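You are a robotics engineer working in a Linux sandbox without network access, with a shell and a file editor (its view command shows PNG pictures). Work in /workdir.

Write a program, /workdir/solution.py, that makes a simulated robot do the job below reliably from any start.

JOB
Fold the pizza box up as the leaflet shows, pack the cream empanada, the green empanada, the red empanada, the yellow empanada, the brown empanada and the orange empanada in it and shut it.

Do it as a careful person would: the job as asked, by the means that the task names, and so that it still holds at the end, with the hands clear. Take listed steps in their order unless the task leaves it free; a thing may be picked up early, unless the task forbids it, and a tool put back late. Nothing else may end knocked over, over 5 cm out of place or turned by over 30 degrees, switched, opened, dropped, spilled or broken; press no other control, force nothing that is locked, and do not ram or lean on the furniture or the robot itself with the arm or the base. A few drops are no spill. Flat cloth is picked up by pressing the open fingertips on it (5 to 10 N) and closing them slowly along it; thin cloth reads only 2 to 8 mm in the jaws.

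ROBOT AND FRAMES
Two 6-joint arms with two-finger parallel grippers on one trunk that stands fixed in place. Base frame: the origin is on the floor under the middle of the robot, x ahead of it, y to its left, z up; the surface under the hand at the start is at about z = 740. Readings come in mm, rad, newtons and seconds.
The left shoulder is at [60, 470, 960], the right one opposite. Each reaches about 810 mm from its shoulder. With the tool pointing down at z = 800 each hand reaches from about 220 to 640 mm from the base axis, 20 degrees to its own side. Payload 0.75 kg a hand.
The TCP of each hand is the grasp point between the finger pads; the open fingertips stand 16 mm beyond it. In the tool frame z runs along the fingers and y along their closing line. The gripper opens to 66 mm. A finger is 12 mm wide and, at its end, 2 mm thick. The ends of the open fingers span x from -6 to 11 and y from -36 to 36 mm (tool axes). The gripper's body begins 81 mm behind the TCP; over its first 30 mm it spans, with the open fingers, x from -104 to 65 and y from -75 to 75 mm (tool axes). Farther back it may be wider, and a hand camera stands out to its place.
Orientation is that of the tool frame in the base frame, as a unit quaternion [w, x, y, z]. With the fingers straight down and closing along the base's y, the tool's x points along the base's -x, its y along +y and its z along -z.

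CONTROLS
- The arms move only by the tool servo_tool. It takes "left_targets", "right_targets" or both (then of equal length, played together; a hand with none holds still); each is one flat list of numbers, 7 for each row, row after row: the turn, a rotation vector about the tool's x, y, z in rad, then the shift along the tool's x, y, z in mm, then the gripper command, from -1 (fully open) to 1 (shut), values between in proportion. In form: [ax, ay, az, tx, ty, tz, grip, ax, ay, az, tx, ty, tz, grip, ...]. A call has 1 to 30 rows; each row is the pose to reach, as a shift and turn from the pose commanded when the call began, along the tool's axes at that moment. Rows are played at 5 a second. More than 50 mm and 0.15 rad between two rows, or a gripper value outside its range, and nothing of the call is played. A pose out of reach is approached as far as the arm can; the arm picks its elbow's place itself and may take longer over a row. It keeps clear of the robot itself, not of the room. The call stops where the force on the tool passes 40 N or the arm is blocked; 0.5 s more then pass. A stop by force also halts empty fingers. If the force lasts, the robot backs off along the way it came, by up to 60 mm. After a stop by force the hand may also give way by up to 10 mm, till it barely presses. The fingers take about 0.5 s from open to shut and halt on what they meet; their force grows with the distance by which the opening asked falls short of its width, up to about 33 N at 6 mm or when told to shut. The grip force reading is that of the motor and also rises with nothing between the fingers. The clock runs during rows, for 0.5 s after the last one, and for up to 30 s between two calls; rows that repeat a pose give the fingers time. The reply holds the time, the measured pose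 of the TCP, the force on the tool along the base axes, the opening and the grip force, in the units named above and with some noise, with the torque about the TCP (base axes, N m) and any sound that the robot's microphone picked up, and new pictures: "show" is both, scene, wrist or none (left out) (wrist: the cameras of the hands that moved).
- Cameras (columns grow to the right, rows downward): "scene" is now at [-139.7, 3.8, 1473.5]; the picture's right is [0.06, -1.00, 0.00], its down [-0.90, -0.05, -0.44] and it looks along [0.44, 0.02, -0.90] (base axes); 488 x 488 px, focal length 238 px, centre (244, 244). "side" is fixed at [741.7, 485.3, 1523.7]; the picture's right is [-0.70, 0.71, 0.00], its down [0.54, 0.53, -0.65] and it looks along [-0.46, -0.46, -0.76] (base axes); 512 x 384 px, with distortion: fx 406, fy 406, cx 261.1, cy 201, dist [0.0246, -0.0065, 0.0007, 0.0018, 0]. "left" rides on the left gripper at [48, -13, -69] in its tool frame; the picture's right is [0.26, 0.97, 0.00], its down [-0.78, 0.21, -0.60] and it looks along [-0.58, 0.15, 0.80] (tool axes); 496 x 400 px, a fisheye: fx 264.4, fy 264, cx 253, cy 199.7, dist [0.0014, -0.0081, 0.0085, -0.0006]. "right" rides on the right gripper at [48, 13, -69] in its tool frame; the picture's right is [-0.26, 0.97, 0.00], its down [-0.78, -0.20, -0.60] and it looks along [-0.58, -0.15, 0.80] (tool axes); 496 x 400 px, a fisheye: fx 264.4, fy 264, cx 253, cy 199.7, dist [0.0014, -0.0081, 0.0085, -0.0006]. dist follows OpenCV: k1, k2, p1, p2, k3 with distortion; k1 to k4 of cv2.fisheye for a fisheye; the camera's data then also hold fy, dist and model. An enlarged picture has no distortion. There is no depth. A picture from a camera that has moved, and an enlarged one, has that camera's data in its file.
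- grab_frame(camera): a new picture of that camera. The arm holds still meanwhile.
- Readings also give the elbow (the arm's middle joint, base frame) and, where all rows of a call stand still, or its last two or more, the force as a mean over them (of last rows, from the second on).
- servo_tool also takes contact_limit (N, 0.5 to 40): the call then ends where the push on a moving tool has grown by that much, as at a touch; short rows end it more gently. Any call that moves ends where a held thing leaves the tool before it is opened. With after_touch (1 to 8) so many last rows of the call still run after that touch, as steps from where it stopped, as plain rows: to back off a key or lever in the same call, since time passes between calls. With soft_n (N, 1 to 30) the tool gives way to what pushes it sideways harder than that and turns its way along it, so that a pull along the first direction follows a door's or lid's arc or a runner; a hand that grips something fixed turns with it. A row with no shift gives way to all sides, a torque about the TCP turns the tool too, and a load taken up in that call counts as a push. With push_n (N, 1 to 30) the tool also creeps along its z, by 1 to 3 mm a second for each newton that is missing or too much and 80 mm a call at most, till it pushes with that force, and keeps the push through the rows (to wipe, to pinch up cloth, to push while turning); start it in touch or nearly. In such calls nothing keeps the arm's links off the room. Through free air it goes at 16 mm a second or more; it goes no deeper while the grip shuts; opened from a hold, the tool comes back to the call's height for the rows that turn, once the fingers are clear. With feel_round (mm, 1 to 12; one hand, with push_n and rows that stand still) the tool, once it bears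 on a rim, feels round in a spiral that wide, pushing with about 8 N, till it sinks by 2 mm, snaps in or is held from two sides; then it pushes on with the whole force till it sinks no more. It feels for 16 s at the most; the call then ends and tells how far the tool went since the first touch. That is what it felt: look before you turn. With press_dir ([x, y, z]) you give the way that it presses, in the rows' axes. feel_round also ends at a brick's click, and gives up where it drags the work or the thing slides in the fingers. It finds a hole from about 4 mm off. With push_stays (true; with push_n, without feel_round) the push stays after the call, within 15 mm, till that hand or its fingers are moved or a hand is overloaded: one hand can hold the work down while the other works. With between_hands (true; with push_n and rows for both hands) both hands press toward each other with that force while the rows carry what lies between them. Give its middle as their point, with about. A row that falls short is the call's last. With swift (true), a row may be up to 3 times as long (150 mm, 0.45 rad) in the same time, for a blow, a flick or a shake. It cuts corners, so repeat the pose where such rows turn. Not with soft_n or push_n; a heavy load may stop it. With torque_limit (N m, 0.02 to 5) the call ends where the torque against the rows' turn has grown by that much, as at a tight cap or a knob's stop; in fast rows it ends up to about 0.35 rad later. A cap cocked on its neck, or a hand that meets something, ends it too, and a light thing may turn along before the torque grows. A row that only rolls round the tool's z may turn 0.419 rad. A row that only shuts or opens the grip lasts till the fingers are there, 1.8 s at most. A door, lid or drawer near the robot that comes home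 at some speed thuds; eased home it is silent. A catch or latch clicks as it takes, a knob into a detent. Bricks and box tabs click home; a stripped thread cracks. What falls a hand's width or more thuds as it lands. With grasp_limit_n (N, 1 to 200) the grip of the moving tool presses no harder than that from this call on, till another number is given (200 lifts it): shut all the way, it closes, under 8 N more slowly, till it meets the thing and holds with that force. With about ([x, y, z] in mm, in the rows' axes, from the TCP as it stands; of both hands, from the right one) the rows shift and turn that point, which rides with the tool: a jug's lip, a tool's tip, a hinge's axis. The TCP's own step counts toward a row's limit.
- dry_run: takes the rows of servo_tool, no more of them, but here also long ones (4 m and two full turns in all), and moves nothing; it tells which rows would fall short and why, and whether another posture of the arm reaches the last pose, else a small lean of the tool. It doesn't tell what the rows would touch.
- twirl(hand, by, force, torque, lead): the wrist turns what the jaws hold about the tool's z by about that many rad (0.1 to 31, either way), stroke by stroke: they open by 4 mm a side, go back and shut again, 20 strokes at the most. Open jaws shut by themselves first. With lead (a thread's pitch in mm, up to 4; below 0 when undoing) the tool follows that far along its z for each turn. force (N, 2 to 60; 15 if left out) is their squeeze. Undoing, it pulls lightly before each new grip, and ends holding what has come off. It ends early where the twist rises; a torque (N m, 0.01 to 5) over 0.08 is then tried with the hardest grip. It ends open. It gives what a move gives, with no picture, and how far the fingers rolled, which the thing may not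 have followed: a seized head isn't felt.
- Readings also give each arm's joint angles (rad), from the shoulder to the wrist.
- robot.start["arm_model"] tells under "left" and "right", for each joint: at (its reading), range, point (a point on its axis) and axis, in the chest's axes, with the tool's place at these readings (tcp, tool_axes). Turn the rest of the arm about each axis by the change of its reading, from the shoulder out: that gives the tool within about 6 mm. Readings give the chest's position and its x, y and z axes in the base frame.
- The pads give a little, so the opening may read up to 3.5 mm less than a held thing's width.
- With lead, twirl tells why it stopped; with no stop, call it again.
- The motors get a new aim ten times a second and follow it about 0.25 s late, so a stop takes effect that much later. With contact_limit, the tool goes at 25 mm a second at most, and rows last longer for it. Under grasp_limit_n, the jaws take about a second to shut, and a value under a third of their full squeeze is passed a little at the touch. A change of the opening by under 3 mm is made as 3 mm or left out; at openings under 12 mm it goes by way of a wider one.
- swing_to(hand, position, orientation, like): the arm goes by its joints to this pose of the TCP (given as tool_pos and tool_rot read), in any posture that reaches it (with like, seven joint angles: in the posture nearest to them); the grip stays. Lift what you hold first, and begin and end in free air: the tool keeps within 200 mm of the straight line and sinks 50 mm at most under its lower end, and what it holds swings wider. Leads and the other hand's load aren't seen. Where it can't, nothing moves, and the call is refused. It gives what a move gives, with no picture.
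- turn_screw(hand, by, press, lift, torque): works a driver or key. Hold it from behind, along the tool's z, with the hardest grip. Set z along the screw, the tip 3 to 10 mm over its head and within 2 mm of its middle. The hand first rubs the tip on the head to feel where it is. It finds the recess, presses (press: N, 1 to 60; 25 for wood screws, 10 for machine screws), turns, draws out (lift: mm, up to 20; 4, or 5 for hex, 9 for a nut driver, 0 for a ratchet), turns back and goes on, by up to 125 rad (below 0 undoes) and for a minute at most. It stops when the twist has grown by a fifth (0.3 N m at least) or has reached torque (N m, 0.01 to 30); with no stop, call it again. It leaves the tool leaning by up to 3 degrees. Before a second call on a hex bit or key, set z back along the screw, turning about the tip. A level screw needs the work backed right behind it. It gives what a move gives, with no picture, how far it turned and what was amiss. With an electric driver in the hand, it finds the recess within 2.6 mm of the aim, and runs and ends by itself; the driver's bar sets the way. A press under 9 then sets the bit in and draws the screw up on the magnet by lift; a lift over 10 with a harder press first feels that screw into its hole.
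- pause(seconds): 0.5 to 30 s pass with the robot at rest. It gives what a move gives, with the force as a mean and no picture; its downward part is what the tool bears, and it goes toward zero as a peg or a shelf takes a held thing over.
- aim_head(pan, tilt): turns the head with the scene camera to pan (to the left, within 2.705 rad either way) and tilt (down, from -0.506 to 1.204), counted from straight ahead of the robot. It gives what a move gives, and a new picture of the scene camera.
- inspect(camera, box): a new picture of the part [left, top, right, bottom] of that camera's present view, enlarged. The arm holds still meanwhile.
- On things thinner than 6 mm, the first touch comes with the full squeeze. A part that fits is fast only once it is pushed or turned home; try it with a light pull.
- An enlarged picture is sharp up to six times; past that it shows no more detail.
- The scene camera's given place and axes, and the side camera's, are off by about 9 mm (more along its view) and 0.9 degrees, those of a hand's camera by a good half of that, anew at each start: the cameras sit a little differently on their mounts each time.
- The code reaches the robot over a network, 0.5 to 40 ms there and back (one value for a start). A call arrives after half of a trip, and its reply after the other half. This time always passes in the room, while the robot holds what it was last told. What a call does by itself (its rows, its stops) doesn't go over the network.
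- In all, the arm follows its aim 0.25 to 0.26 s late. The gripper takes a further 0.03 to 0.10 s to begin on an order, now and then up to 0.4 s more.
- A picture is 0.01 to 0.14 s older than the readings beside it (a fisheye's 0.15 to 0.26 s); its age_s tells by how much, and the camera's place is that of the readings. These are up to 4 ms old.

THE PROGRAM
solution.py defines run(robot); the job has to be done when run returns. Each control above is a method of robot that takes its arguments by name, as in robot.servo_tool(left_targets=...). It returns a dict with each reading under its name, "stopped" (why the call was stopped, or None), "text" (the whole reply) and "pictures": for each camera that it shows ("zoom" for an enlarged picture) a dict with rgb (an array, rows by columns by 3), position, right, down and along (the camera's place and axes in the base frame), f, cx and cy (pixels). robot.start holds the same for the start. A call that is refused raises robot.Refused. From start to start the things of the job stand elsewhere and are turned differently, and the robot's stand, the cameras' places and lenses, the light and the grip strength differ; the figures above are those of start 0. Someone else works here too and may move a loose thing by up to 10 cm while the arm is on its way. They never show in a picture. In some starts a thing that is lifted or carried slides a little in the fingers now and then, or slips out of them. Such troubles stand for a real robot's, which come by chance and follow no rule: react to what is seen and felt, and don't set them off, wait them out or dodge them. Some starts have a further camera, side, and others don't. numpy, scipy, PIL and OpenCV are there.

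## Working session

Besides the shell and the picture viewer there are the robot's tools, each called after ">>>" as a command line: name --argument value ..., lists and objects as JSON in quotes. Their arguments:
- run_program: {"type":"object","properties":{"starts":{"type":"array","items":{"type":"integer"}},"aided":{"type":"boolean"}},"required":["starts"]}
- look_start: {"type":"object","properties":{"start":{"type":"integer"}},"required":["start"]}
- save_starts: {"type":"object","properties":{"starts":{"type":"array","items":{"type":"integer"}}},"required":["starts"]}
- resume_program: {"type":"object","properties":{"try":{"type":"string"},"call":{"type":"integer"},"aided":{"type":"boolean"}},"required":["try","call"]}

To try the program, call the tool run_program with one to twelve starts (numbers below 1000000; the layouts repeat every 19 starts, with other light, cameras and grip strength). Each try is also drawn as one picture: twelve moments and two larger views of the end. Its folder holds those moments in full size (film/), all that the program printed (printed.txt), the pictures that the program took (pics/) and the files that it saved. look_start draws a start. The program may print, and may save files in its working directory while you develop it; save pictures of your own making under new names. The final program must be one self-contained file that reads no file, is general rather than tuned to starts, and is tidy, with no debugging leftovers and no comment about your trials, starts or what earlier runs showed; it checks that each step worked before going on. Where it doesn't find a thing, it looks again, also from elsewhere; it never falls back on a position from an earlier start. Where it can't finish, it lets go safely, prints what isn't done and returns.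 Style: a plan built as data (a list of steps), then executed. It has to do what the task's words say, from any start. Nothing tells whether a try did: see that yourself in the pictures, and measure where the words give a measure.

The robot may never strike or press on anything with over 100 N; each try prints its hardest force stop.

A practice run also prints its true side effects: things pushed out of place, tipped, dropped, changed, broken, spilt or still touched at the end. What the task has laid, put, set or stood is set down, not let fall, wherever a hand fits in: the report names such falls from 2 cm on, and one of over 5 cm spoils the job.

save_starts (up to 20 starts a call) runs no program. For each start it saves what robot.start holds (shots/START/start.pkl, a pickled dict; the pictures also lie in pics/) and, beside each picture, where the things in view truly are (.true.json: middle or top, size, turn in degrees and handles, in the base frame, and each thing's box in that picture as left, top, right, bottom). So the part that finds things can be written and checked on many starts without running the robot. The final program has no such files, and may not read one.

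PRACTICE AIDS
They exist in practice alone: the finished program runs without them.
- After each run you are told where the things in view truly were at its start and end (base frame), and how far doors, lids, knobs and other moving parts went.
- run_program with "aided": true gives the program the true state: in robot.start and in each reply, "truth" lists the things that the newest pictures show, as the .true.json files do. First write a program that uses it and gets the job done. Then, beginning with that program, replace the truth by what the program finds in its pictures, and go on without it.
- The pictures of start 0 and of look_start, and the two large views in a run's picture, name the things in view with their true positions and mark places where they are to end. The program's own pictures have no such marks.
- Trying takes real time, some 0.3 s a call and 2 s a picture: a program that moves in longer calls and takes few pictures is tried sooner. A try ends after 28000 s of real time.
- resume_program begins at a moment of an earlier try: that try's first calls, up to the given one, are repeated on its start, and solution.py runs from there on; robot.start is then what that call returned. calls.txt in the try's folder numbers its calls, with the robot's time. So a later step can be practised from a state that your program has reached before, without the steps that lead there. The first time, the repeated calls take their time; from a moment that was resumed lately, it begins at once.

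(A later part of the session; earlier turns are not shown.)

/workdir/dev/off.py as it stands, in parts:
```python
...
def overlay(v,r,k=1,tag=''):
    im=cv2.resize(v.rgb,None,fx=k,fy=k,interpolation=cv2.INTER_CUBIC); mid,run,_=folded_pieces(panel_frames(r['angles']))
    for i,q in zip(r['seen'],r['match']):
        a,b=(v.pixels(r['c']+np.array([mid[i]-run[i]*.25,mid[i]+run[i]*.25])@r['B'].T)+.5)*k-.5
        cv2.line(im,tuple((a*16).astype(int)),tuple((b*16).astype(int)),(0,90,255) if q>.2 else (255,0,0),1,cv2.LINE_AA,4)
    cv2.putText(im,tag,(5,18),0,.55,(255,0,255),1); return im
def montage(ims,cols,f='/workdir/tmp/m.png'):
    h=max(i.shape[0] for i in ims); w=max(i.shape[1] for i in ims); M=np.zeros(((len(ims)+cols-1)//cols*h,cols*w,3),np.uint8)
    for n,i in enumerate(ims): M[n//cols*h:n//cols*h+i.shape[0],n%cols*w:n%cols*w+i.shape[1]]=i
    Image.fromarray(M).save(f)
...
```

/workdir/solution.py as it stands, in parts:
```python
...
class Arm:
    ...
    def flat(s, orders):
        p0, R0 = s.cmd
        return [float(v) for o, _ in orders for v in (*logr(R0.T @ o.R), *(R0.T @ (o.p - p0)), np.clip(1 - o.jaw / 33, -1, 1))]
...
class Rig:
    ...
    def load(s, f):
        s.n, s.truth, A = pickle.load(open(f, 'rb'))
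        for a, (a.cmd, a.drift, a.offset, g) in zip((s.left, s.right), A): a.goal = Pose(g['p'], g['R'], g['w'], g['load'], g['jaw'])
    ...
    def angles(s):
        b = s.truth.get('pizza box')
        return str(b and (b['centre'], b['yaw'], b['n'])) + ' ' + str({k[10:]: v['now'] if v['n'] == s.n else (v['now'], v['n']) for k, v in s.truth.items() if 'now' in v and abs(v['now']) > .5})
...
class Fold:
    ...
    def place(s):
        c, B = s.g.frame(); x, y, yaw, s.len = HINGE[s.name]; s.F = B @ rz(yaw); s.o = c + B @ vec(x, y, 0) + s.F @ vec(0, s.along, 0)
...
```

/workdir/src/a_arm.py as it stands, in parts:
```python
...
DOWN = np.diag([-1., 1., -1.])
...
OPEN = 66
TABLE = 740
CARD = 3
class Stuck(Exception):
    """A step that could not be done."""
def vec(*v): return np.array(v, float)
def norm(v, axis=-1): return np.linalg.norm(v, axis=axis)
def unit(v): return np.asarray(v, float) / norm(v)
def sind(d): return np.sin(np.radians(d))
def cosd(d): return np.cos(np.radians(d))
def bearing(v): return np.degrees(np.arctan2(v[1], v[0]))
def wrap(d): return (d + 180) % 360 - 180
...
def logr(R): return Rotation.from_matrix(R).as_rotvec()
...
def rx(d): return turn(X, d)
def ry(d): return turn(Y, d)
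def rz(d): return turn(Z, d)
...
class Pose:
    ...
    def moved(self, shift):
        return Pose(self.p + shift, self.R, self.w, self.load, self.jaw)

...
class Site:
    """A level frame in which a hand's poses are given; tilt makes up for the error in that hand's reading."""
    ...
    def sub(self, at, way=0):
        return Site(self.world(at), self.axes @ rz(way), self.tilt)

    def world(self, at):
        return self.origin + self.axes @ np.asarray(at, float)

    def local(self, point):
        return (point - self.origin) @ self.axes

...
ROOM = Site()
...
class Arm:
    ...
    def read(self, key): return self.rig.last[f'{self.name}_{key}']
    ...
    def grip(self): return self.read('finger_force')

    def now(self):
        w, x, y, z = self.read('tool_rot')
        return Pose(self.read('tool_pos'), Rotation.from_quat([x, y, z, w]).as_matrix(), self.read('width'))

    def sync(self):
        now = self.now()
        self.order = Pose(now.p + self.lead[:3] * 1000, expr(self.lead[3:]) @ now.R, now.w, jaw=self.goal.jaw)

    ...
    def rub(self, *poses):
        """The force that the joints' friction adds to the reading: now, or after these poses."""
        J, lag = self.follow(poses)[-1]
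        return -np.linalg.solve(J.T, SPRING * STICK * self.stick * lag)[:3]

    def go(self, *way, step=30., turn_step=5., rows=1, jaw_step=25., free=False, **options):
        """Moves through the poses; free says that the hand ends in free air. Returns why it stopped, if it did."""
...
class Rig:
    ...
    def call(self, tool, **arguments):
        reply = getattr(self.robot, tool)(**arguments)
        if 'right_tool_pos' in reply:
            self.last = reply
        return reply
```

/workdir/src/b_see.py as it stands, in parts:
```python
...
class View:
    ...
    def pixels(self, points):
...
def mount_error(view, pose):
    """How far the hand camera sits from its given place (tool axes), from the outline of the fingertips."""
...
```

```bash
cd /workdir && cat > src/c_box.py <<'E'

# ---------------------------------------------------------------- the box as it is known

class Box:
    """Where the blank lies and how its creases stand."""

    def __init__(self, rig, site):
        self.rig, self.site, self.angles = rig, site, {}
        self.tilts, self.twists = {}, {}

    def site_for(self, arm):
        return Site(self.site.origin, self.site.axes, self.tilts.get(arm.name, np.eye(3)))

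    def look(self, arm, spread, loose=None, reaches=(24, 7, 3)):
        """Fits the blank to a new picture of this hand's camera; tells whether it matched."""
        view, site, tip = arm.view(), self.site_for(arm), arm.now().tip()
        fit = fit_blank(view, tip + site.tilt @ (site.origin - tip), site.tilt @ site.axes, self.angles, tip,
                        vec(*spread), loose or {}, reaches)
        if fit is None or fit['match'].mean() < .33:
            return False
        twist = self.twists.setdefault(arm.name, bearing(site.axes.T @ fit['B'][:, 0]))
        axes = rz(bearing(fit['B'][:, 0]) - twist)
        self.tilts[arm.name], self.angles = fit['B'] @ axes.T, fit['angles']
        self.site = Site(tip - axes @ ((tip - fit['c']) @ fit['B']), axes, self.tilts[arm.name])
        return True

    def sight(self, arm, at, R, loose=None, swing=None):
        """Finds the blank from high above a place on it, with the tool turned as it will work there."""
        for back, high in ((50, 170), (100, 210), (0, 130)):
            pose = self.site_for(arm).pose(vec(*at, high) + R[:, 0] * (1, 1, 0) * back, R, OPEN)
            if swing is not None:
                arm.swing(pose, swing)
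                swing = None
            arm.go(pose, free=True)
            if self.look(arm, (10, 10, 5, 2.5, 2.5, 3), loose):
                return
        raise Stuck('the box is not to be seen where it was')

    def drag(self, arm, at, to):
        """Presses on the card at one of its points and slides that point to a place on the table."""
        R = rz(bearing(self.site.world(vec(*at, 0)) - arm.points[0]) - bearing(self.site.axes[:, 0])) @ DOWN
        self.sight(arm, at, R, swing=arm.ease([self.site.pose(vec(*at, 150), R, OPEN)])[1])
        site, start = self.site, vec(*at, 0)
        end = site.local(to) * (1, 1, 0)
        pull = unit(end - start) * 5 - Z * 12
        arm.go(site.pose(start + Z * 10, R, 20), free=True)
        arm.go(site.pose(start, R, 20), *(site.pose(p, R, 20, force=pull) for p in (start, end)),
               site.pose(end, R, 20, force=-2 * Z), site.pose(end + Z * 70, R, 20), step=12, free=True)
        lever, shift = start - vec(0, -90, 0), end - start
        axes = site.axes @ rz(np.degrees(np.cross(lever, shift)[2] / (lever @ lever + 250 ** 2)))
        self.site = Site(site.world(end) - axes @ start, axes, site.tilt)
        self.sight(arm, at, R)

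    def slide_to(self, x, y, yaw=0, near=12):
        """Drags the blank by its two ends in turn till it lies at this place."""
        arm, goal = self.rig.right, Site(vec(x, y, TABLE + CARD), rz(yaw))
        for _ in range(10):
            turned = wrap(bearing(self.site.axes[:, 0]) - yaw)
            if norm((self.site.origin - goal.origin)[:2]) < near and abs(turned) < 3.5:
                return
            choices = []
            for at in [vec(u, v, 0) for u in (-45, 0, 45) for v in (65, 0, -70, -200, -250, -300)]:
                ends = [site.world(at) for site in (self.site, goal)]
                if all(p[0] > 270 and norm((p - arm.points[0])[:2]) < 570 for p in ends):
                    lever, shift = self.site.axes @ (at - vec(0, -90, 0)), (ends[1] - ends[0]) * (1, 1, 0)
                    left = turned + np.degrees(np.cross(lever, shift)[2] / (lever @ lever + 250 ** 2))
                    off = norm((ends[1] - rz(yaw + left) @ at - goal.origin)[:2])
                    choices.append((abs(left) + off / 60 + abs(at[0]) / 200, tuple(at[:2]), ends[1]))
            if not choices:
                break
            self.drag(arm, *min(choices, key=lambda choice: choice[0])[1:])
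        raise Stuck('the blank could not be slid into reach')


# ---------------------------------------------------------------- raising a flap that lies on the table

# name: place on the crease, way out, width
FLAPS = {'far side': ((101.4, 0), 0, 47.6), 'near side': ((-101.4, 0), 180, 47.6), 'far wing': ((97, -270), 0, 40),
         'near wing': ((-97, -270), 180, 40), 'flap': ((0, -358), -90, 40), 'top': ((0, 154.7), 90, 52.6),
         'front': ((0, 106.6), 90, 48)}


class Flap:
    """Folds with one hand: one fingertip holds the card down inside the crease, the other works on the flap's edge."""

    def __init__(self, box, name):
        self.box, self.arm, self.name = box, box.rig.right, name
        self.place, self.way, self.width = FLAPS[name]
        self.site, self.drift, choices = box.site_for(self.arm).sub((*self.place, 0), self.way), None, []
        for self.inner in (1, -1):
            for self.cant in (9, -9, 20, -20):
                ease, posture = self.arm.ease([self.pose(0, lean, 46) for lean in range(-3, 47, 7)])
                choices.append((min(ease, .35) + .01 * ease - .003 * abs(self.cant), self.inner, self.cant, posture))
        ease, self.inner, self.cant, self.posture = max(choices, key=lambda choice: choice[0])
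        if ease < -.1:
            raise Stuck(f'the {name} is out of reach')

    def attitude(self, lean):
        """The tool is canted and skewed a little so that the lowest corner of the outer finger leads."""
        return ry(-lean) @ rz(-9 * np.sign(self.cant)) @ rx(self.cant) @ rz(90 * self.inner) @ DOWN

    def pose(self, inside, lean, w, press=0, pull=0, moment=0, jaw=None, z=0):
        return self.site.pose((-inside, 0, z + 5 * abs(sind(self.cant))), self.attitude(lean), w, self.inner,
                              (-pull, 0, -press), (0, -moment, 0), jaw)

    def sight(self, doubt):
        loose = {name: doubt for name in ((self.name, 'inner') if self.name == 'top' else (self.name,))}
        self.box.sight(self.arm, self.place, rz(self.way) @ self.attitude(0), loose, self.posture)
        self.site, self.posture = self.box.site.sub((*self.place, 0), self.way), None
        return sum(self.box.angles[name] for name in loose)

    def hover(self, inside, z):
        self.arm.go(self.pose(inside, 0, OPEN, z=z), free=True, grasp_limit_n=200)
        self.box.look(self.arm, (3, 3, 3, .8, .8, .6), reaches=(7, 3))
        self.site = self.box.site.sub((*self.place, 0), self.way)

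    def settle(self, pose):
        """Takes the place where the inner fingertip has come to rest as the place that this pose meant."""
        shift = self.arm.now().tip(self.inner) - pose.tip(self.inner)
        self.site.origin, self.arm.goal = self.site.origin + shift, pose.moved(shift)

    def land(self, inside, lean):
        self.arm.go(self.pose(inside, lean, OPEN, z=7), free=True)
        self.arm.stick = .5
        for z in range(0, -18, -3):
            self.arm.go(self.pose(inside, lean, OPEN, 13, z=z), step=5)
            if self.arm.force()[2] > 8:
                break
        self.settle(self.pose(inside, lean, OPEN, 13))

    def rehearse(self, inside):
        """Rolls the hand upright on its pressed inner fingertip: how the reading drifts per degree of that roll."""
        self.land(inside, 24)
        leans, places = (21, 14, 7, 2), []
        for lean in leans:
            self.arm.go(self.pose(inside, lean, OPEN, 22), turn_step=3.5, rows=2)
            places.append(self.arm.now().tip(self.inner))
            self.settle(self.arm.goal)
        self.drift = np.polyfit(leans, places, 1)[0]

    def stroke(self, angle):
        """Pinches the flap's edge and rolls the hand inward, so that the edge is carried up on the pad."""
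        arm, n = self.arm, self.width
        rise = n * sind(angle)
        inside = np.sqrt(59 ** 2 - rise ** 2) - n * cosd(angle)
        level = -np.degrees((CARD - .5) / (n + inside))
        def span(roll): return inside * cosd(roll) + np.sqrt(max(n * n - (rise + inside * sind(roll)) ** 2, 1)) - 2 * sind(roll)
        self.hover(inside, 25 + rise)
        if self.drift is None:
            self.rehearse(inside)
            self.site.origin = self.site.origin + self.drift * (level - 2)
        else:
            self.land(inside, 0)
        arm.go(self.pose(inside, level, OPEN, 14), self.pose(inside, level + .3, span(0) + 4, 24, 3), rows=2)
        arm.go(self.pose(inside, level + .3, span(0) - 1, 24, 4, jaw=span(0) - 3), rows=3)
        arm.goal = self.pose(inside, level + .3, arm.now().w, 24, 4, jaw=span(0) - 3)
        base = self.site.origin + (arm.now().tip(self.inner) - arm.goal.tip(self.inner)) * (1, 1, 0)
        first = slack = asked = arm.now().w - span(0)
        press, pull, done = 24, 4, .3
        self.log = 'd%.0f w%.1f g%.0f' % (inside, first, arm.grip())

        def rolled(roll):
            self.site.origin = base + self.drift * roll
            return self.pose(inside, level + roll, span(roll) + slack, press, pull, min(.6, roll / 20), span(roll) + asked - squeeze)
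        stages = (((3, 7), (6.5, 7), (9, 11), (13, 11), (18, 11), (24, 9), (30, 7), (36, 6), (42, 5)) if angle < 8 else
                  ((4, 6), (10, 7), (17, 7), (24, 6), (30, 5), (36, 5), (42, 5)))
        for roll, squeeze in stages:
            force = (arm.force() - arm.rub() + arm.rub(rolled(done), rolled(roll))) @ self.site.axes
            press += np.clip(30 - force[2], -8, 8 if done < 5 else 3)
            pull += np.clip(10 - force[0], -5, 4 if done < 5 else 2)
            stopped = arm.go(*map(rolled, np.linspace(done + .3, roll, 5 if roll == 9 else 3)), jaw_step=70)
            slack = arm.now().w - span(roll)
            self.log += ' |%.0f w%.0f g%.0f F%.0f,%.0f' % (roll, slack - first, arm.grip(), *(arm.force() @ self.site.axes)[::2])
            if stopped or slack < first - 9 or (arm.grip() < 3 and roll < 20):
                break
            if arm.grip() < (18 if squeeze > 9 else 6 if roll < 20 else 0):
                asked = min(asked, slack)
            done = roll
        self.let_go(inside, level + roll)
        return max(angle, .6 * (angle + done) - 8)

    def flatten(self, angle, end):
        """Closes the jaws over a flap that stands high enough to slide up the pad, and leans in to press it flat."""
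        arm, n = self.arm, self.width
        inside = min(44, 60 - n * cosd(angle))
        self.hover(inside, 12 + n * sind(angle))
        self.land(inside, 0)
        base, way, drift = self.site.origin, [], np.zeros(3) if self.drift is None else self.drift
        for fold in np.linspace(angle, end, 21):
            lean = np.clip((fold - 65) * .8, 0, 40)
            self.site.origin = base + drift * lean
            on_edge = n * sind(fold - lean) > inside * sind(lean) and fold - lean < 90
            w = inside * cosd(lean) + n * cosd(fold - lean) if on_edge else 0
            w = min(max(w, inside * sind(fold) / sind(fold - lean) * (fold - lean > 45)), OPEN)
            way.append(self.pose(inside, lean, w - 3 * (fold < 80), 22, 8))
        self.log = 'flatten d%.0f' % inside
        for part in (way[:7], way[7:14], way[14:]):
            stopped = arm.go(*part)
            self.log += ' |w%.0f/%.0f g%.0f F%.0f,%.0f' % (arm.now().w, arm.goal.w, arm.grip(), *(arm.force() @ self.site.axes)[::2])
            if stopped:
                break
        self.let_go(inside, lean)
        return max(angle, min(.53 * end, 45 + inside))

    def let_go(self, inside, lean):
        arm = self.arm
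        self.settle(self.pose(inside, lean, arm.now().w, 11, jaw=arm.goal.jaw))
        arm.stick, top = 1, self.width + 15
        arm.go(self.pose(inside, lean, min(OPEN, arm.now().w + 15), 11), self.pose(inside, lean * .4, OPEN, 8),
               self.pose(inside, 0, OPEN, z=3), self.pose(inside, 0, OPEN, z=top), jaw_step=7, turn_step=7, free=True)

    def fold(self, wanted, end):
        """Works the crease till the flap stays at the wanted angle or more."""
        angle = self.sight(1)
        for _ in range(8):
            if angle > wanted:
                return
            expected = self.stroke(max(angle, 0)) if angle < 24 else self.flatten(angle, end)
            for name in ('top', 'inner') if self.name == 'top' else (self.name,):
                self.box.angles[name] = expected / (2 if self.name == 'top' else 1)
            angle = self.sight(9)
            print('   ', self.name, self.log, '=> exp %.0f seen %.0f true %s' % (expected, angle, self.box.rig.true(self.name)))
        raise Stuck(f'the {self.name} does not stay up')

E
python3 - <<'E'
s=open('/workdir/src/a_arm.py').read()
s=s.replace('''    def sync(self):
''','''    def view(self):
        picture = self.rig.call('grab_frame', camera=self.name)['pictures'][self.name]
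        return View(picture, self.now().R @ self.mount)

    def sync(self):
''')
open('/workdir/src/a_arm.py','w').write(s)
E
cat > dev/hooks.py <<'E'

# ---- development hooks
import pickle, os, time
np.set_printoptions(precision=1, suppress=True, linewidth=190)
TRUE = {'far side': 'left side', 'near side': 'right side', 'far wing': 'left lid wing', 'near wing': 'right lid wing', 'flap': 'lid flap', 'front': 'front wall', 'top': 'wall top', 'inner': 'inner wall', 'back': 'back wall', 'lid': 'lid',
        'far front ear': 'left front ear', 'near front ear': 'right front ear', 'far back ear': 'left back ear', 'near back ear': 'right back ear'}
_init, _call, _fit = Rig.__init__, Rig.call, fit_blank
def _note(s, r):
    s.n += 1
    if s.n:
        for l in r['text'].split('\n'):
            if not l.startswith(('time:', 'left_', 'right_', 'chest', 'head pan', 'right joints allow', 'left joints allow', 'stops so far', 'a new picture')) and 'right_tool_pos' in r and l.strip(): print(f'  [{s.n}]', l[:130])
    for t in r.get('truth') or []: s.truth[t['name']] = dict(t, n=s.n)
    if r.get('truth'): s.things = r['truth']
    return r
def _rig_init(s, robot):
    global RIG
    if 'arm_model' not in robot.start: robot.start['arm_model'] = pickle.load(open('/workdir/shots/0/start.pkl', 'rb'))['arm_model']
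    RIG = s; s.n = -1; s.truth = {}; s.fits = []; _note(s, robot.start); _init(s, robot)
Rig.__init__ = _rig_init
Rig.call = lambda s, tool, **k: _note(s, _call(s, tool, **k))
def _true(s, name):
    t = s.truth.get('pizza box ' + TRUE[name]); return None if t is None else '%.0f%s' % (t['now'], '' if t['n'] == s.n else "'")
Rig.true = _true
def truesite(s):
    b = s.truth['pizza box']; return Site(vec(*b['centre'][:2], 743), rz(b['yaw'] - 180))
def brief(s):
    b = s.truth.get('pizza box'); out = '' if b is None else '%s %s%s ' % ([int(v) for v in b['centre']], int(b['yaw'] % 360 - 180), '' if b['n'] == s.n else '(old)')
    return out + ' '.join('%s=%s' % (''.join(w[0] for w in k.split()) if ' ' in k else k, s.true(k)) for k in TRUE if s.true(k) and abs(float(s.true(k).strip("'"))) > 2)
def fit_blank(view, *a):
    r = _fit(view, *a); pickle.dump((view.camera, view.p, a, r, RIG.truth), open(f'fit_{RIG.n}.pkl', 'wb'))
    if r is None or r['match'].mean() < .38: print('  [%d] weak fit' % RIG.n, r and (len(r['seen']), round(r['match'].mean(), 2)))
    return r
def _plain(v):
    if isinstance(v, (Pose, Site)): return ('#', type(v).__name__, {k: _plain(x) for k, x in vars(v).items()})
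    if isinstance(v, (list, tuple)): return type(v)(_plain(x) for x in v)
    if isinstance(v, dict): return {k: _plain(x) for k, x in v.items()}
    return v
def _back(v):
    if isinstance(v, tuple) and len(v) == 3 and isinstance(v[0], str) and v[0] == '#':
        o = object.__new__(globals()[v[1]]); vars(o).update(_back(v[2])); return o
    if isinstance(v, (list, tuple)): return type(v)(_back(x) for x in v)
    if isinstance(v, dict): return {k: _back(x) for k, x in v.items()}
    return v
def save(rig, box, tag=''):
    pickle.dump((rig.n, rig.truth, [_plain({k: v for k, v in vars(o).items() if k != 'rig'}) for o in (rig.left, rig.right, box)]), open(f'state_{rig.n}.pkl', 'wb')); print('SAVED', rig.n, tag, brief(rig))
def restore(robot, run, n):
    import glob
    rig = Rig(robot); box = Box(rig, ROOM); rig.n, rig.truth, parts = pickle.load(open(glob.glob(f'/workdir/runs/{run}*/state_{n}.pkl')[0], 'rb'))
    for o, p in zip((rig.left, rig.right, box), parts): vars(o).update(_back(p))
    return rig, box
def scene(rig, pan=-.5, tilt=1.1): rig.call('aim_head', pan=pan, tilt=tilt); return brief(rig)
def zoom(rig, p, size=70, cam='scene'):
    v = View(rig.call('grab_frame', camera=cam)['pictures'][cam]); u = v.pixels(np.array(p, float))
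    rig.call('inspect', camera=cam, box=[int(u[0] - size), int(u[1] - size), int(u[0] + size), int(u[1] + size)])
E
cat > dev/mk.sh <<'E'
#!/bin/sh
cd /workdir; cat src/[a-y]_*.py dev/hooks.py "$@" > solution.py; python3 -m py_compile solution.py
E
cat > dev/t7.py <<'E'
def run(robot):
    rig=Rig(robot); box=Box(rig,truesite(rig)); a=rig.right
    for arm in (rig.left,a): arm.mount,q=mount_error(View(robot.start['pictures'][arm.name]),arm.now())
    rig.left.swing(ROOM.pose((330,400,1030),DOWN,66))
    box.sight(a,(0,0),DOWN,swing=a.ease([box.site.pose((0,0,150),DOWN,66)])[1]); print('twist',box.twists,box.site.origin,brief(rig))
    box.slide_to(400,-250); print(box.site.origin,bearing(box.site.axes[:,0])); save(rig,box)
    for name,want,end in (('flap',68,155),('far wing',64,155),('near wing',64,155),('top',70,175),('far side',72,143),('near side',72,143)):
        t=time.time()
        try:
            box.slide_to(400,-250,near=18); k=Flap(box,name); k.fold(want,end); print('   drift',k.drift@k.site.axes*10,k.inner,k.cant)
        except Stuck as e: print('STUCK',e)
        save(rig,box,name+' %.0fs'%(time.time()-t))
E
dev/mk.sh dev/t7.py
```

```text
(no output)
```

>>> run_program --starts '[7]' --aided true

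```text
start 7: the program ran to its end; ended at 679 s after 532 calls; force stops 4, the hardest at 42 N; side effects: none; picture: runs/068_start7/film.png
truly, at the start (base frame, mm): pizza box middle [482.0, -236.0, 741.0], turned -160.0 degrees; empanada middle [377.0, 183.0, 754.0], turned -141.0 degrees; pizza box inside top [483.0, -237.0, 743.0], turned -160.0 degrees; empanada middle [458.0, 239.0, 754.0], turned -151.0 degrees; empanada middle [421.0, 119.0, 754.0], turned -148.0 degrees; empanada middle [503.0, 175.0, 754.0], turned -138.0 degrees; empanada middle [466.0, 55.0, 754.0], turned -140.0 degrees; empanada middle [547.0, 111.0, 754.0], turned -149.0 degrees; pizza box right front ear middle [318.0, -155.0, 741.0], turned to -0.0 degrees (shut 90.0, open 0.0); baking sheet middle [461.0, 148.0, 744.0], turned -145.0 degrees; pizza box front wall middle [437.0, -113.0, 741.0], turned to -0.0 degrees (shut 90.0, open 0.0); pizza box wall top middle [427.0, -87.0, 741.0], turned to 0.0 degrees (shut 90.0, open 0.0); pizza box inner wall middle [418.0, -62.0, 741.0], turned to 0.0 degrees (shut 90.0, open 0.0); pizza box right side middle [364.0, -279.0, 741.0], turned to 0.0 degrees (shut 90.0, open 0.0); pizza box left front ear middle [554.0, -68.0, 741.0], turned to -0.0 degrees (shut 90.0, open 0.0); pizza box right back ear middle [410.0, -401.0, 741.0], turned to 0.0 degrees (shut 90.0, open 0.0)
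truly, at the end (base frame, mm): pizza box middle [432.0, -261.0, 742.0], turned 176.0 degrees; empanada middle [378.0, 203.0, 754.0], turned -142.0 degrees; pizza box inside top [432.0, -262.0, 743.0], turned 176.0 degrees; empanada middle [459.0, 257.0, 754.0], turned -152.0 degrees; empanada middle [422.0, 138.0, 754.0], turned -149.0 degrees; empanada middle [503.0, 194.0, 754.0], turned -139.0 degrees; empanada middle [465.0, 73.0, 754.0], turned -140.0 degrees; empanada middle [547.0, 129.0, 754.0], turned -150.0 degrees; pizza box right side middle [320.0, -254.0, 763.0], turned to 63.7 degrees (shut 90.0, open 0.0); pizza box right back ear middle [313.0, -384.0, 763.0], turned to 0.1 degrees (shut 90.0, open 0.0); pizza box back wall middle [424.0, -391.0, 741.0], turned to -0.0 degrees (shut 90.0, open 0.0); pizza box right front ear middle [329.0, -122.0, 763.0], turned to -0.0 degrees (shut 90.0, open 0.0); pizza box right lid wing middle [317.0, -514.0, 760.0], turned to 82.8 degrees (shut 90.0, open 0.0); pizza box left side middle [540.0, -267.0, 765.0], turned to 74.8 degrees (shut 90.0, open 0.0); pizza box front wall middle [441.0, -130.0, 742.0], turned to 0.0 degrees (shut 90.0, open 0.0); pizza box left back ear middle [533.0, -397.0, 764.0], turned to -1.6 degrees (shut 90.0, open 0.0)
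truly, parts that move: pizza box right front ear turns from 90 (shut) to 0 (open) degrees: -0 at the start, -0 to -0 on the way, -0 at the end; pizza box front wall turns from 90 (shut) to 0 (open) degrees: -0 at the start, -1.7 to 0.4 on the way, 0 at the end; pizza box wall top turns from 90 (shut) to 0 (open) degrees: 0 at the start, -3.4 to 14.5 on the way, 0.2 at the end; pizza box inner wall turns from 90 (shut) to 0 (open) degrees: 0 at the start, -0.4 to 31.4 on the way, 8.4 at the end; pizza box right side turns from 90 (shut) to 0 (open) degrees: 0 at the start, 0 to 124.6 on the way, 63.7 at the end; pizza box left front ear turns from 90 (shut) to 0 (open) degrees: -0 at the start, -15.4 to 0.1 on the way, -1.7 at the end; pizza box right back ear turns from 90 (shut) to 0 (open) degrees: 0 at the start, 0 to 0.2 on the way, 0.1 at the end; pizza box left side turns from 90 (shut) to 0 (open) degrees: 0 at the start, 0 to 142.2 on the way, 74.8 at the end
25 => exp 19 seen 13 true 0
  [354] weak fit (53, np.float64(0.32))
    top d7 w-1.7 g3 |4 w-7 g0 F10,22 => exp 13 seen 12 true 0
  [365] weak fit (52, np.float64(0.32))
    top d7 w-1.7 g3 |4 w-7 g0 F9,20 => exp 12 seen 9 true 0
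STUCK the top does not stay up
SAVED 375 top 211s [397, -319, 742] 2 fw=81' nw=83' flap=85' inner=8
  [401] stopped in row 2 (right hand): the force on the tool passed its limit at 40 N (the readings are from after the stop); the commande
    far side d11 w-0.8 g6 |3 w-3 g6 F11,22 |6 w-3 g6 F13,27 |9 w-4 g24 F12,30 |13 w-4 g22 F8,30 |18 w-5 g13 F15,28 |24 w-11 g0 F-3,3 => exp 3 seen 9 true 4
  [417] stopped in row 3 (right hand): the force on the tool passed its limit at 42 N (the readings are from after the stop); the commande
    far side d12 w2.0 g12 |4 w0 g12 F10,24 |10 w-3 g11 F12,28 |17 w-2 g10 F13,31 |24 w-2 g8 F10,28 |30 w-2 g7 F12,28 |36 w-2 g8 F7,33 |42 w-6 g0 F1,3 => exp 19 seen 14 true 22
    far side d12 w0.4 g7 |4 w-1 g10 F10,26 |10 w-2 g12 F12,29 |17 w-2 g8 F12,28 |24 w-2 g8 F9,31 |30 w-3 g4 F10,30 |36 w-3 g3 F11,30 |42 w-4 g4 F6,27 => exp 26 seen 34 true 37
  [438] weak fit (50, np.float64(0.33))
    far side flatten d20 |w37/37 g0 F10,18 |w32/31 g0 F1,23 |w13/13 g5 F-1,28 => exp 65 seen 69 true 68
    far side flatten d43 |w56/56 g0 F7,16 |w40/43 g0 F-3,27 |w27/26 g5 F5,19 => exp 76 seen 74 true 75
   drift [-0.3  0.2  0.5] 1 -9
SAVED 456 far side 150s [355, -267, 742] 5 fs=75 fw=81 nw=83' flap=85' inner=8'
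    near side d11 w0.8 g9 |3 w-0 g23 F10,30 |6 w-0 g23 F10,30 |9 w-2 g20 F8,26 |13 w-2 g20 F10,29 |18 w-3 g17 F10,29 |24 w-5 g16 F13,32 |30 w-5 g13 F9,31 |36 w-12 g0 F7,28 => exp 10 seen 17 true 14
  [496] weak fit (78, np.float64(0.32))
  [509] stopped in row 3 (right hand): the held thing left the tool; the commanded pose is now the measured one
    near side d12 w-1.9 g3 |4 w0 g14 F7,26 |10 w-2 g11 F9,28 |17 w-2 g10 F13,34 |24 w-1 g8 F10,33 |30 w-1 g9 F9,30 |36 w-1 g7 F12,32 |42 w-5 g5 F1,2 => exp 24 seen 29 true 28
  [514] weak fit (76, np.float64(0.36))
  [518] stopped in row 7 (right hand): the held thing left the tool; the commanded pose is now the measured one
    near side flatten d18 |w39/37 g5 F8,18 |w29/29 g2 F-1,5 => exp 63 seen 40 true 39
  [523] weak fit (80, np.float64(0.33))
    near side flatten d23 |w39/40 g0 F8,17 |w31/33 g0 F10,18 |w14/14 g0 F9,20 => exp 68 seen 83 true 64
   drift [-0.4  0.3  0.3] -1 9
SAVED 532 near side 122s [432, -261, 742] -4 fs=75 ns=64 fw=81' nw=83 flap=84' inner=8'
```

```bash
cd /workdir && head -42 runs/068_start7/printed.txt | cut -c1-230; cat > dev/fits.py <<'E'
exec(open('/workdir/dev/off.py').read())
run=sorted(glob.glob(f'/workdir/runs/{sys.argv[1]}*'))[-1]; ims=[]
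for n in sys.argv[2:]:
    cam,p,a,r,T=pickle.load(open(f'{run}/fit_{n}.pkl','rb')); v=View(cam); v.p=p; r=fit_blank(v,*a)
    ims.append(overlay(v,r,1,n+' %.2f '%r['match'].mean()+' '.join('%.0f'%r['angles'][k] for k in a[5])))
montage(ims,3)
E
python3 dev/fits.py 068 532 523 496 438 354 419
```

```text
twist {'right': np.float64(-1.5610299665793321)} [ 479.5 -237.3  743.2] [482, -236, 741] 20 
[ 391.3 -253.3  750.5] 1.333175288798995
SAVED 25  [397, -250, 742] 2 
    flap d19 w-0.8 g5 |3 w-0 g16 F10,22 |6 w-0 g15 F10,28 |9 w-0 g23 F9,32 |13 w-13 g0 F8,27 => exp 0 seen 2 true 0
    flap d19 w1.2 g10 |3 w-3 g9 F9,28 |6 w-3 g9 F12,28 |9 w-3 g23 F10,31 |13 w-3 g22 F10,29 |18 w-5 g16 F10,26 |24 w-17 g0 F9,28 => exp 4 seen 9 true 7
  [74] stopped in row 3 (right hand): the held thing left the tool; the commanded pose is now the measured one
    flap d19 w0.2 g7 |4 w-1 g13 F11,21 |10 w-3 g9 F11,27 |17 w-3 g7 F12,27 |24 w-3 g8 F9,25 |30 w-2 g6 F11,30 |36 w-2 g6 F10,30 |42 w-7 g0 F0,0 => exp 19 seen 28 true 28
  [84] stopped in row 6 (right hand): the force on the tool passed its limit at 40 N (the readings are from after the stop); the commande
    flap flatten d25 |w42/38 g9 F11,15 |w35/31 g9 F10,24 |w18/18 g12 F-2,8 => exp 70 seen 45 true 42
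    flap flatten d32 |w43/43 g0 F8,13 |w30/34 g0 F7,23 |w12/15 g0 F8,21 => exp 77 seen 87 true 85
   drift [-0.3  0.4  0.6] 1 -9
SAVED 97 flap 162s [389, -201, 742] 3 flap=85
    far wing d19 w1.8 g11 |3 w-4 g6 F9,26 |6 w-4 g16 F12,28 |9 w-4 g24 F9,33 |13 w-7 g18 F14,25 |18 w-16 g0 F8,26 => exp 0 seen 5 true 4
    far wing d19 w0.6 g8 |3 w-5 g5 F11,19 |6 w-8 g7 F12,23 |9 w-11 g12 F14,23 => exp 5 seen 7 true 5
  [139] weak fit (45, np.float64(0.36))
    far wing d19 w2.0 g12 |3 w-3 g8 F9,26 |6 w-3 g6 F11,29 |9 w-3 g22 F9,30 |13 w-4 g19 F11,30 |18 w-5 g14 F11,28 |24 w-9 g12 F15,25 |30 w-8 g9 F15,23 |36 w-7 g6 F11,24 |42 w-8 g8 F11,26 => exp 22 seen 21 true 26
  [157] weak fit (44, np.float64(0.28))
    far wing d20 w1.0 g8 |4 w-2 g8 F7,23 |10 w-3 g5 F11,30 |17 w-8 g5 F14,24 |24 w-11 g7 F14,23 => exp 21 seen 25 true 30
  [172] weak fit (38, np.float64(0.27))
  [179] stopped in row 5 (right hand): the held thing left the tool; the commanded pose is now the measured one
    far wing flatten d24 |w41/38 g6 F8,11 |w32/30 g3 F2,21 |w16/16 g1 F-1,5 => exp 69 seen 56 true 55
  [184] weak fit (54, np.float64(0.33))
    far wing flatten d37 |w50/50 g0 F8,16 |w34/35 g0 F4,25 |w17/17 g0 F6,22 => exp 82 seen 73 true 81
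   drift [-0.6  0.4  0.5] -1 20
SAVED 193 far wing 195s [371, -225, 742] -7 fw=81 flap=85
    near wing d19 w-0.1 g7 |3 w-0 g16 F7,20 |6 w-0 g16 F11,27 |9 w-0 g24 F10,32 |13 w-0 g24 F11,32 |18 w-4 g18 F11,30 |24 w-5 g17 F11,33 |30 w-8 g7 F14,34 |36 w-7 g7 F12,32 |42 w-7 g10 F9,30 => exp 17 seen 25 true 24
  [233] stopped in row 7 (right hand): the force on the tool passed its limit at 41 N (the readings are from after the stop); the commande
    near wing flatten d24 |w38/38 g0 F3,2 |w36/30 g12 F11,24 |w31/31 g14 F0,9 => exp 69 seen 37 true 31
    near wing flatten d28 |w44/41 g7 F10,19 |w30/32 g0 F10,23 |w12/13 g0 F11,25 => exp 73 seen 64 true 64
    near wing flatten d42 |w51/53 g0 F10,17 |w35/37 g0 F10,22 |w17/20 g0 F11,22 => exp 82 seen 81 true 83
   drift [-0.2  0.4  0.3] 1 -9
SAVED 257 near wing 125s [420, -235, 742] 2 fw=81 nw=83 flap=85
  [269] weak fit (49, np.float64(0.36))
    top d6 w-0.1 g6 |3 w0 g16 F11,21 |6 w-0 g16 F10,31 |9 w-0 g24 F10,29 |13 w-4 g17 F13,26 |18 w-10 g12 F12,30 => exp 0 seen 1 true 0
  [287] weak fit (50, np.float64(0.34))
    top d6 w2.4 g12 |3 w-4 g7 F12,20 |6 w-4 g7 F11,28 |9 w-4 g16 F11,29 |13 w-8 g18 F13,27 |18 w-11 g18 F10,28 => exp 1 seen 7 true 0
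  [301] weak fit (51, np.float64(0.32))
    top d6 w-2.4 g3 |3 w-9 g0 F12,23 => exp 7 seen 7 true 0
  [313] weak fit (52, np.float64(0.32))
    top d6 w-2.4 g2 |3 w-8 g0 F10,24 => exp 7 seen 9 true 0
  [324] weak fit (49, np.float64(0.17))
    top d6 w-2.2 g2 |4 w-7 g0 F9,21 => exp 9 seen 3 true 0Traceback (most recent call last):
  File "/workdir/dev/fits.py", line 4, in <module>
    cam,p,a,r,T=pickle.load(open(f'{run}/fit_{n}.pkl','rb')); v=View(cam); v.p=p; r=fit_blank(v,*a)
                            ~~~~^^^^^^^^^^^^^^^^^^^^^^^^^^^
FileNotFoundError: [Errno 2] No such file or directory: '/workdir/runs/068_start7/fit_419.pkl'
```

View /workdir/tmp/m.png

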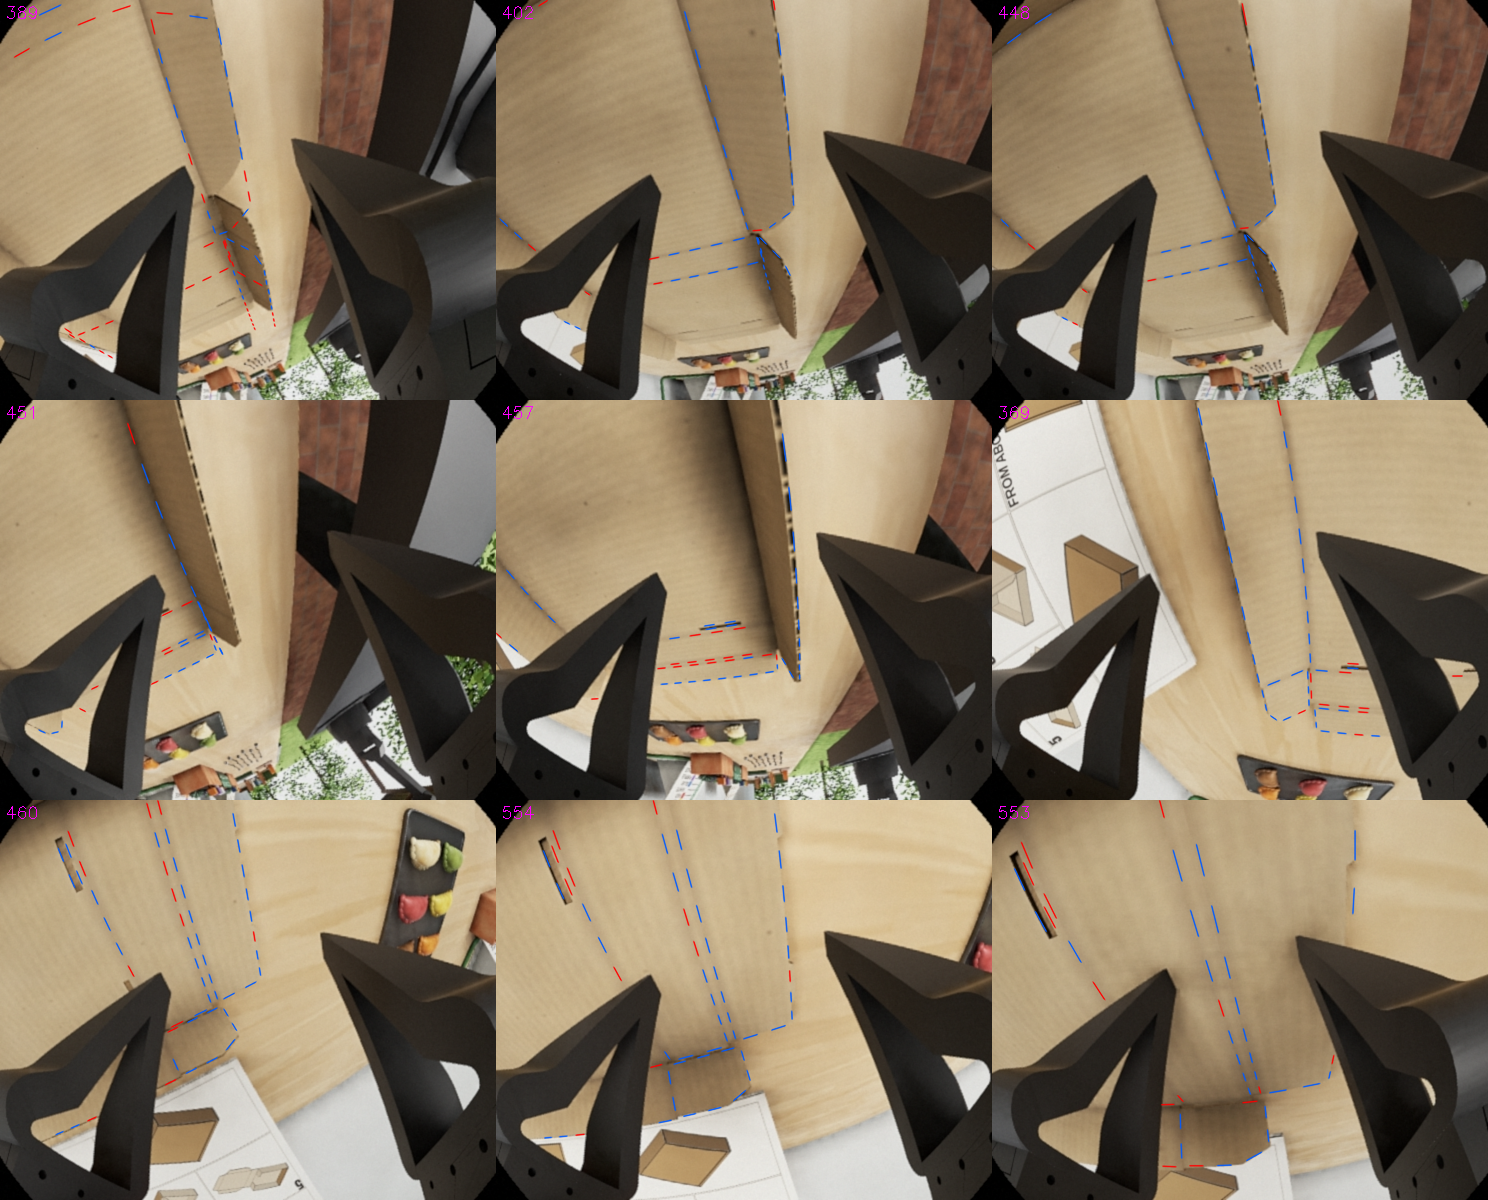

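```bash
cd /workdir && ls runs/068_start7/fit_* | sed 's/.*fit_//;s/.pkl//' | sort -n | tr '\n' ' '; python3 dev/fits.py 068 532 523 496 299 301 157
```

```text
4 7 11 14 18 21 25 28 30 45 47 60 62 77 79 87 89 97 100 104 107 109 125 127 137 139 155 157 170 172 182 184 193 196 200 203 205 225 227 236 238 246 248 257 260 264 267 269 285 287 299 301 311 313 322 324 334 336 352 354 363 365 375 378 382 385 387 404 406 420 422 436 438 446 448 456 459 463 466 470 473 475 494 496 512 514 521 523 532 
```

View /workdir/tmp/m.png

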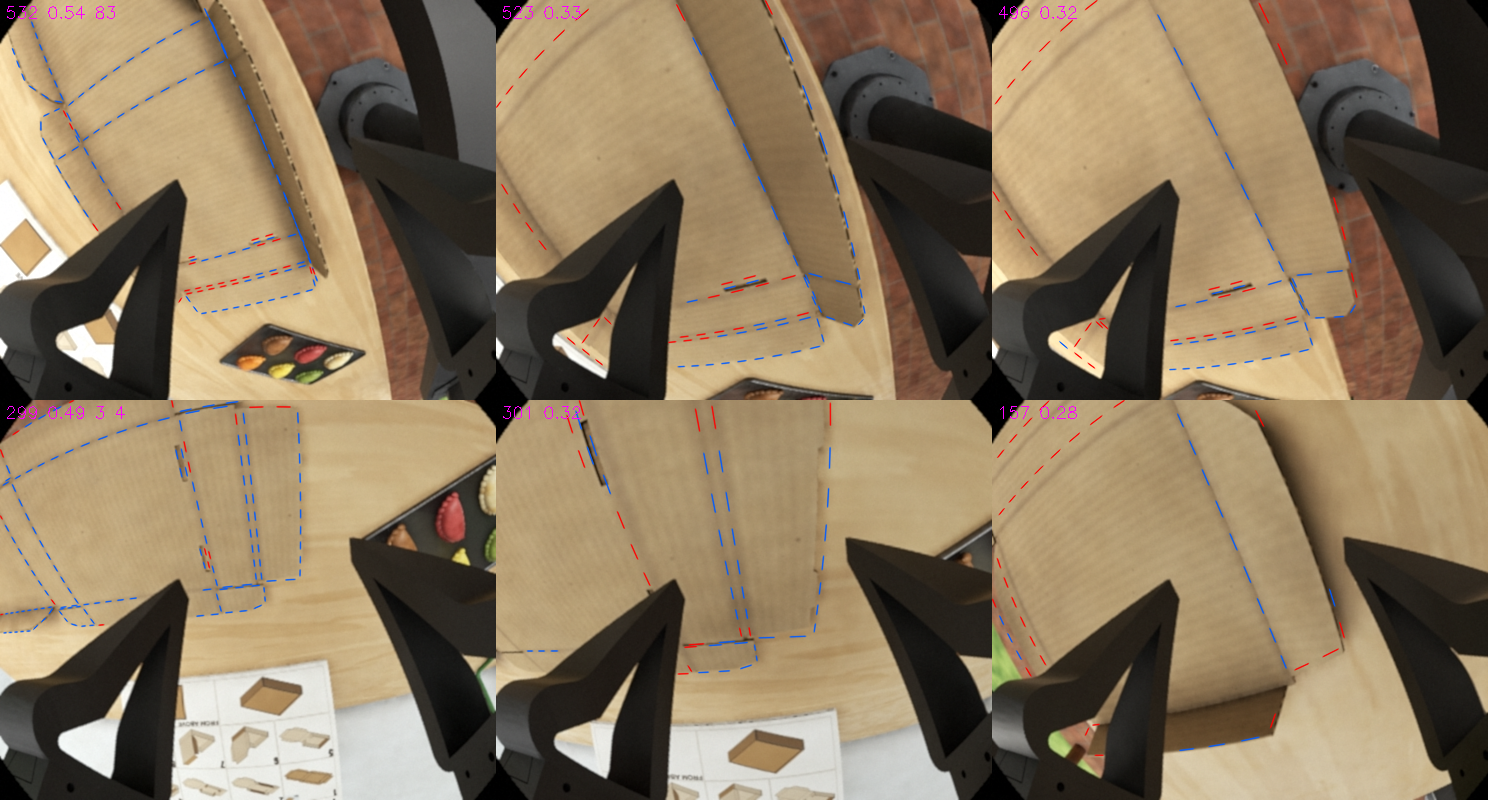

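```bash
cd /workdir && cat > tmp/e9.py <<'E'
exec(open('/workdir/dev/off.py').read())
run='/workdir/runs/068_start7'
for n in (4,25,28,45,267,385,473):
    cam,p,a,r,T=pickle.load(open(f'{run}/fit_{n}.pkl','rb')); out=[]
    for k in (.94,.97,1,1.03,1.06):
        v=View(dict(cam,f=cam['f']*k,fy=cam['fy']*k)); v.p=p; r=fit_blank(v,*a); out.append('%.2f/%.0f'%(r['match'].mean(),(a[3]-((a[3]-r['c'])@r['B']))[2]))
    print(n,out)
for n in (30,47,109,157,205,269,301,387,475,496,523):
    cam,p,a,r0,T=pickle.load(open(f'{run}/fit_{n}.pkl','rb')); v=View(cam); v.p=p; out=[]
    for sp,re in ((a[4],a[6]),(vec(5,5,7,1.5,1.5,1),(16,6,3))):
        r=fit_blank(v,*a[:4],sp,a[5],re); out.append('%.2f %s %s'%(r['match'].mean(),(a[3]-r['c'])@r['B']-(a[3]-a[0])@a[1],np.degrees(logr(a[1].T@r['B']))))
    print(n,out)
E
python3 tmp/e9.py
```

```text
4 ['0.39/759', '0.47/752', '0.51/743', '0.47/735', '0.45/727']
25 ['0.47/766', '0.48/758', '0.49/751', '0.48/743', '0.46/736']
28 ['0.52/758', '0.56/752', '0.55/745', '0.54/740', '0.51/734']
45 ['0.52/761', '0.56/755', '0.58/748', '0.58/743', '0.56/737']
267 ['0.46/758', '0.48/751', '0.50/744', '0.48/738', '0.44/733']
385 ['0.42/762', '0.45/754', '0.46/746', '0.46/739', '0.43/733']
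473 ['0.46/760', '0.49/752', '0.49/745', '0.48/737', '0.45/729']
30 ['0.50 [ 1.6 -0.1  3.7] [-0.2  0.3 -0. ]', '0.54 [-0.9 -0.3  7.3] [-0.1 -0.1  0. ]']
47 ['0.48 [1.6 0.4 2.8] [-0.4  0.5 -0. ]', '0.49 [-2.6 -0.6  8.4] [-0.2 -0.  -0.1]']
109 ['0.51 [-0.8  1.3  7. ] [-0.7 -0.3  0.2]', '0.53 [-0.9  1.   8.7] [-0.7  0.1  0.2]']
157 ['0.28 [-1.  -0.6  3.5] [ 0.  -0.6 -0.2]', '0.52 [ 0.3  5.2 10.3] [-0.5 -0.7  0. ]']
205 ['0.56 [ 0.4 -2.9  6.4] [0.4 0.3 0.1]', '0.67 [ 0.2 -1.2  8.7] [0.2 0.6 0. ]']
269 ['0.36 [ 3.1 -4.1  2.3] [0.5 1.2 0.1]', '0.37 [ 4.8 -4.6  0.4] [0.4 1.8 0.1]']
301 ['0.32 [ 2.2 -4.9  4.8] [0.6 0.8 0.1]', '0.37 [ 0.1 -4.9  5. ] [0.6 1.5 0.2]']
387 ['0.49 [0.7 1.9 3.7] [-0.6 -0.1  0.2]', '0.50 [0.8 1.8 4.7] [-0.3 -0.2  0.2]']
475 ['0.40 [ 1.7 -1.8  5.5] [-0.1  0.6  0.1]', '0.44 [ 1.9 -3.3  8.4] [0.3 0.1 0.2]']
496 ['0.32 [ 3.2 -0.5  5.1] [-1.   0.2 -0.1]', '0.47 [ 0.9 -8.6 14.8] [0.1 0.4 0.3]']
523 ['0.33 [-2.6  0.1  3.7] [-1.1  0.6 -0.7]', '0.51 [-3.2 -9.4 12.1] [-0.4  0.9 -0.8]']
```

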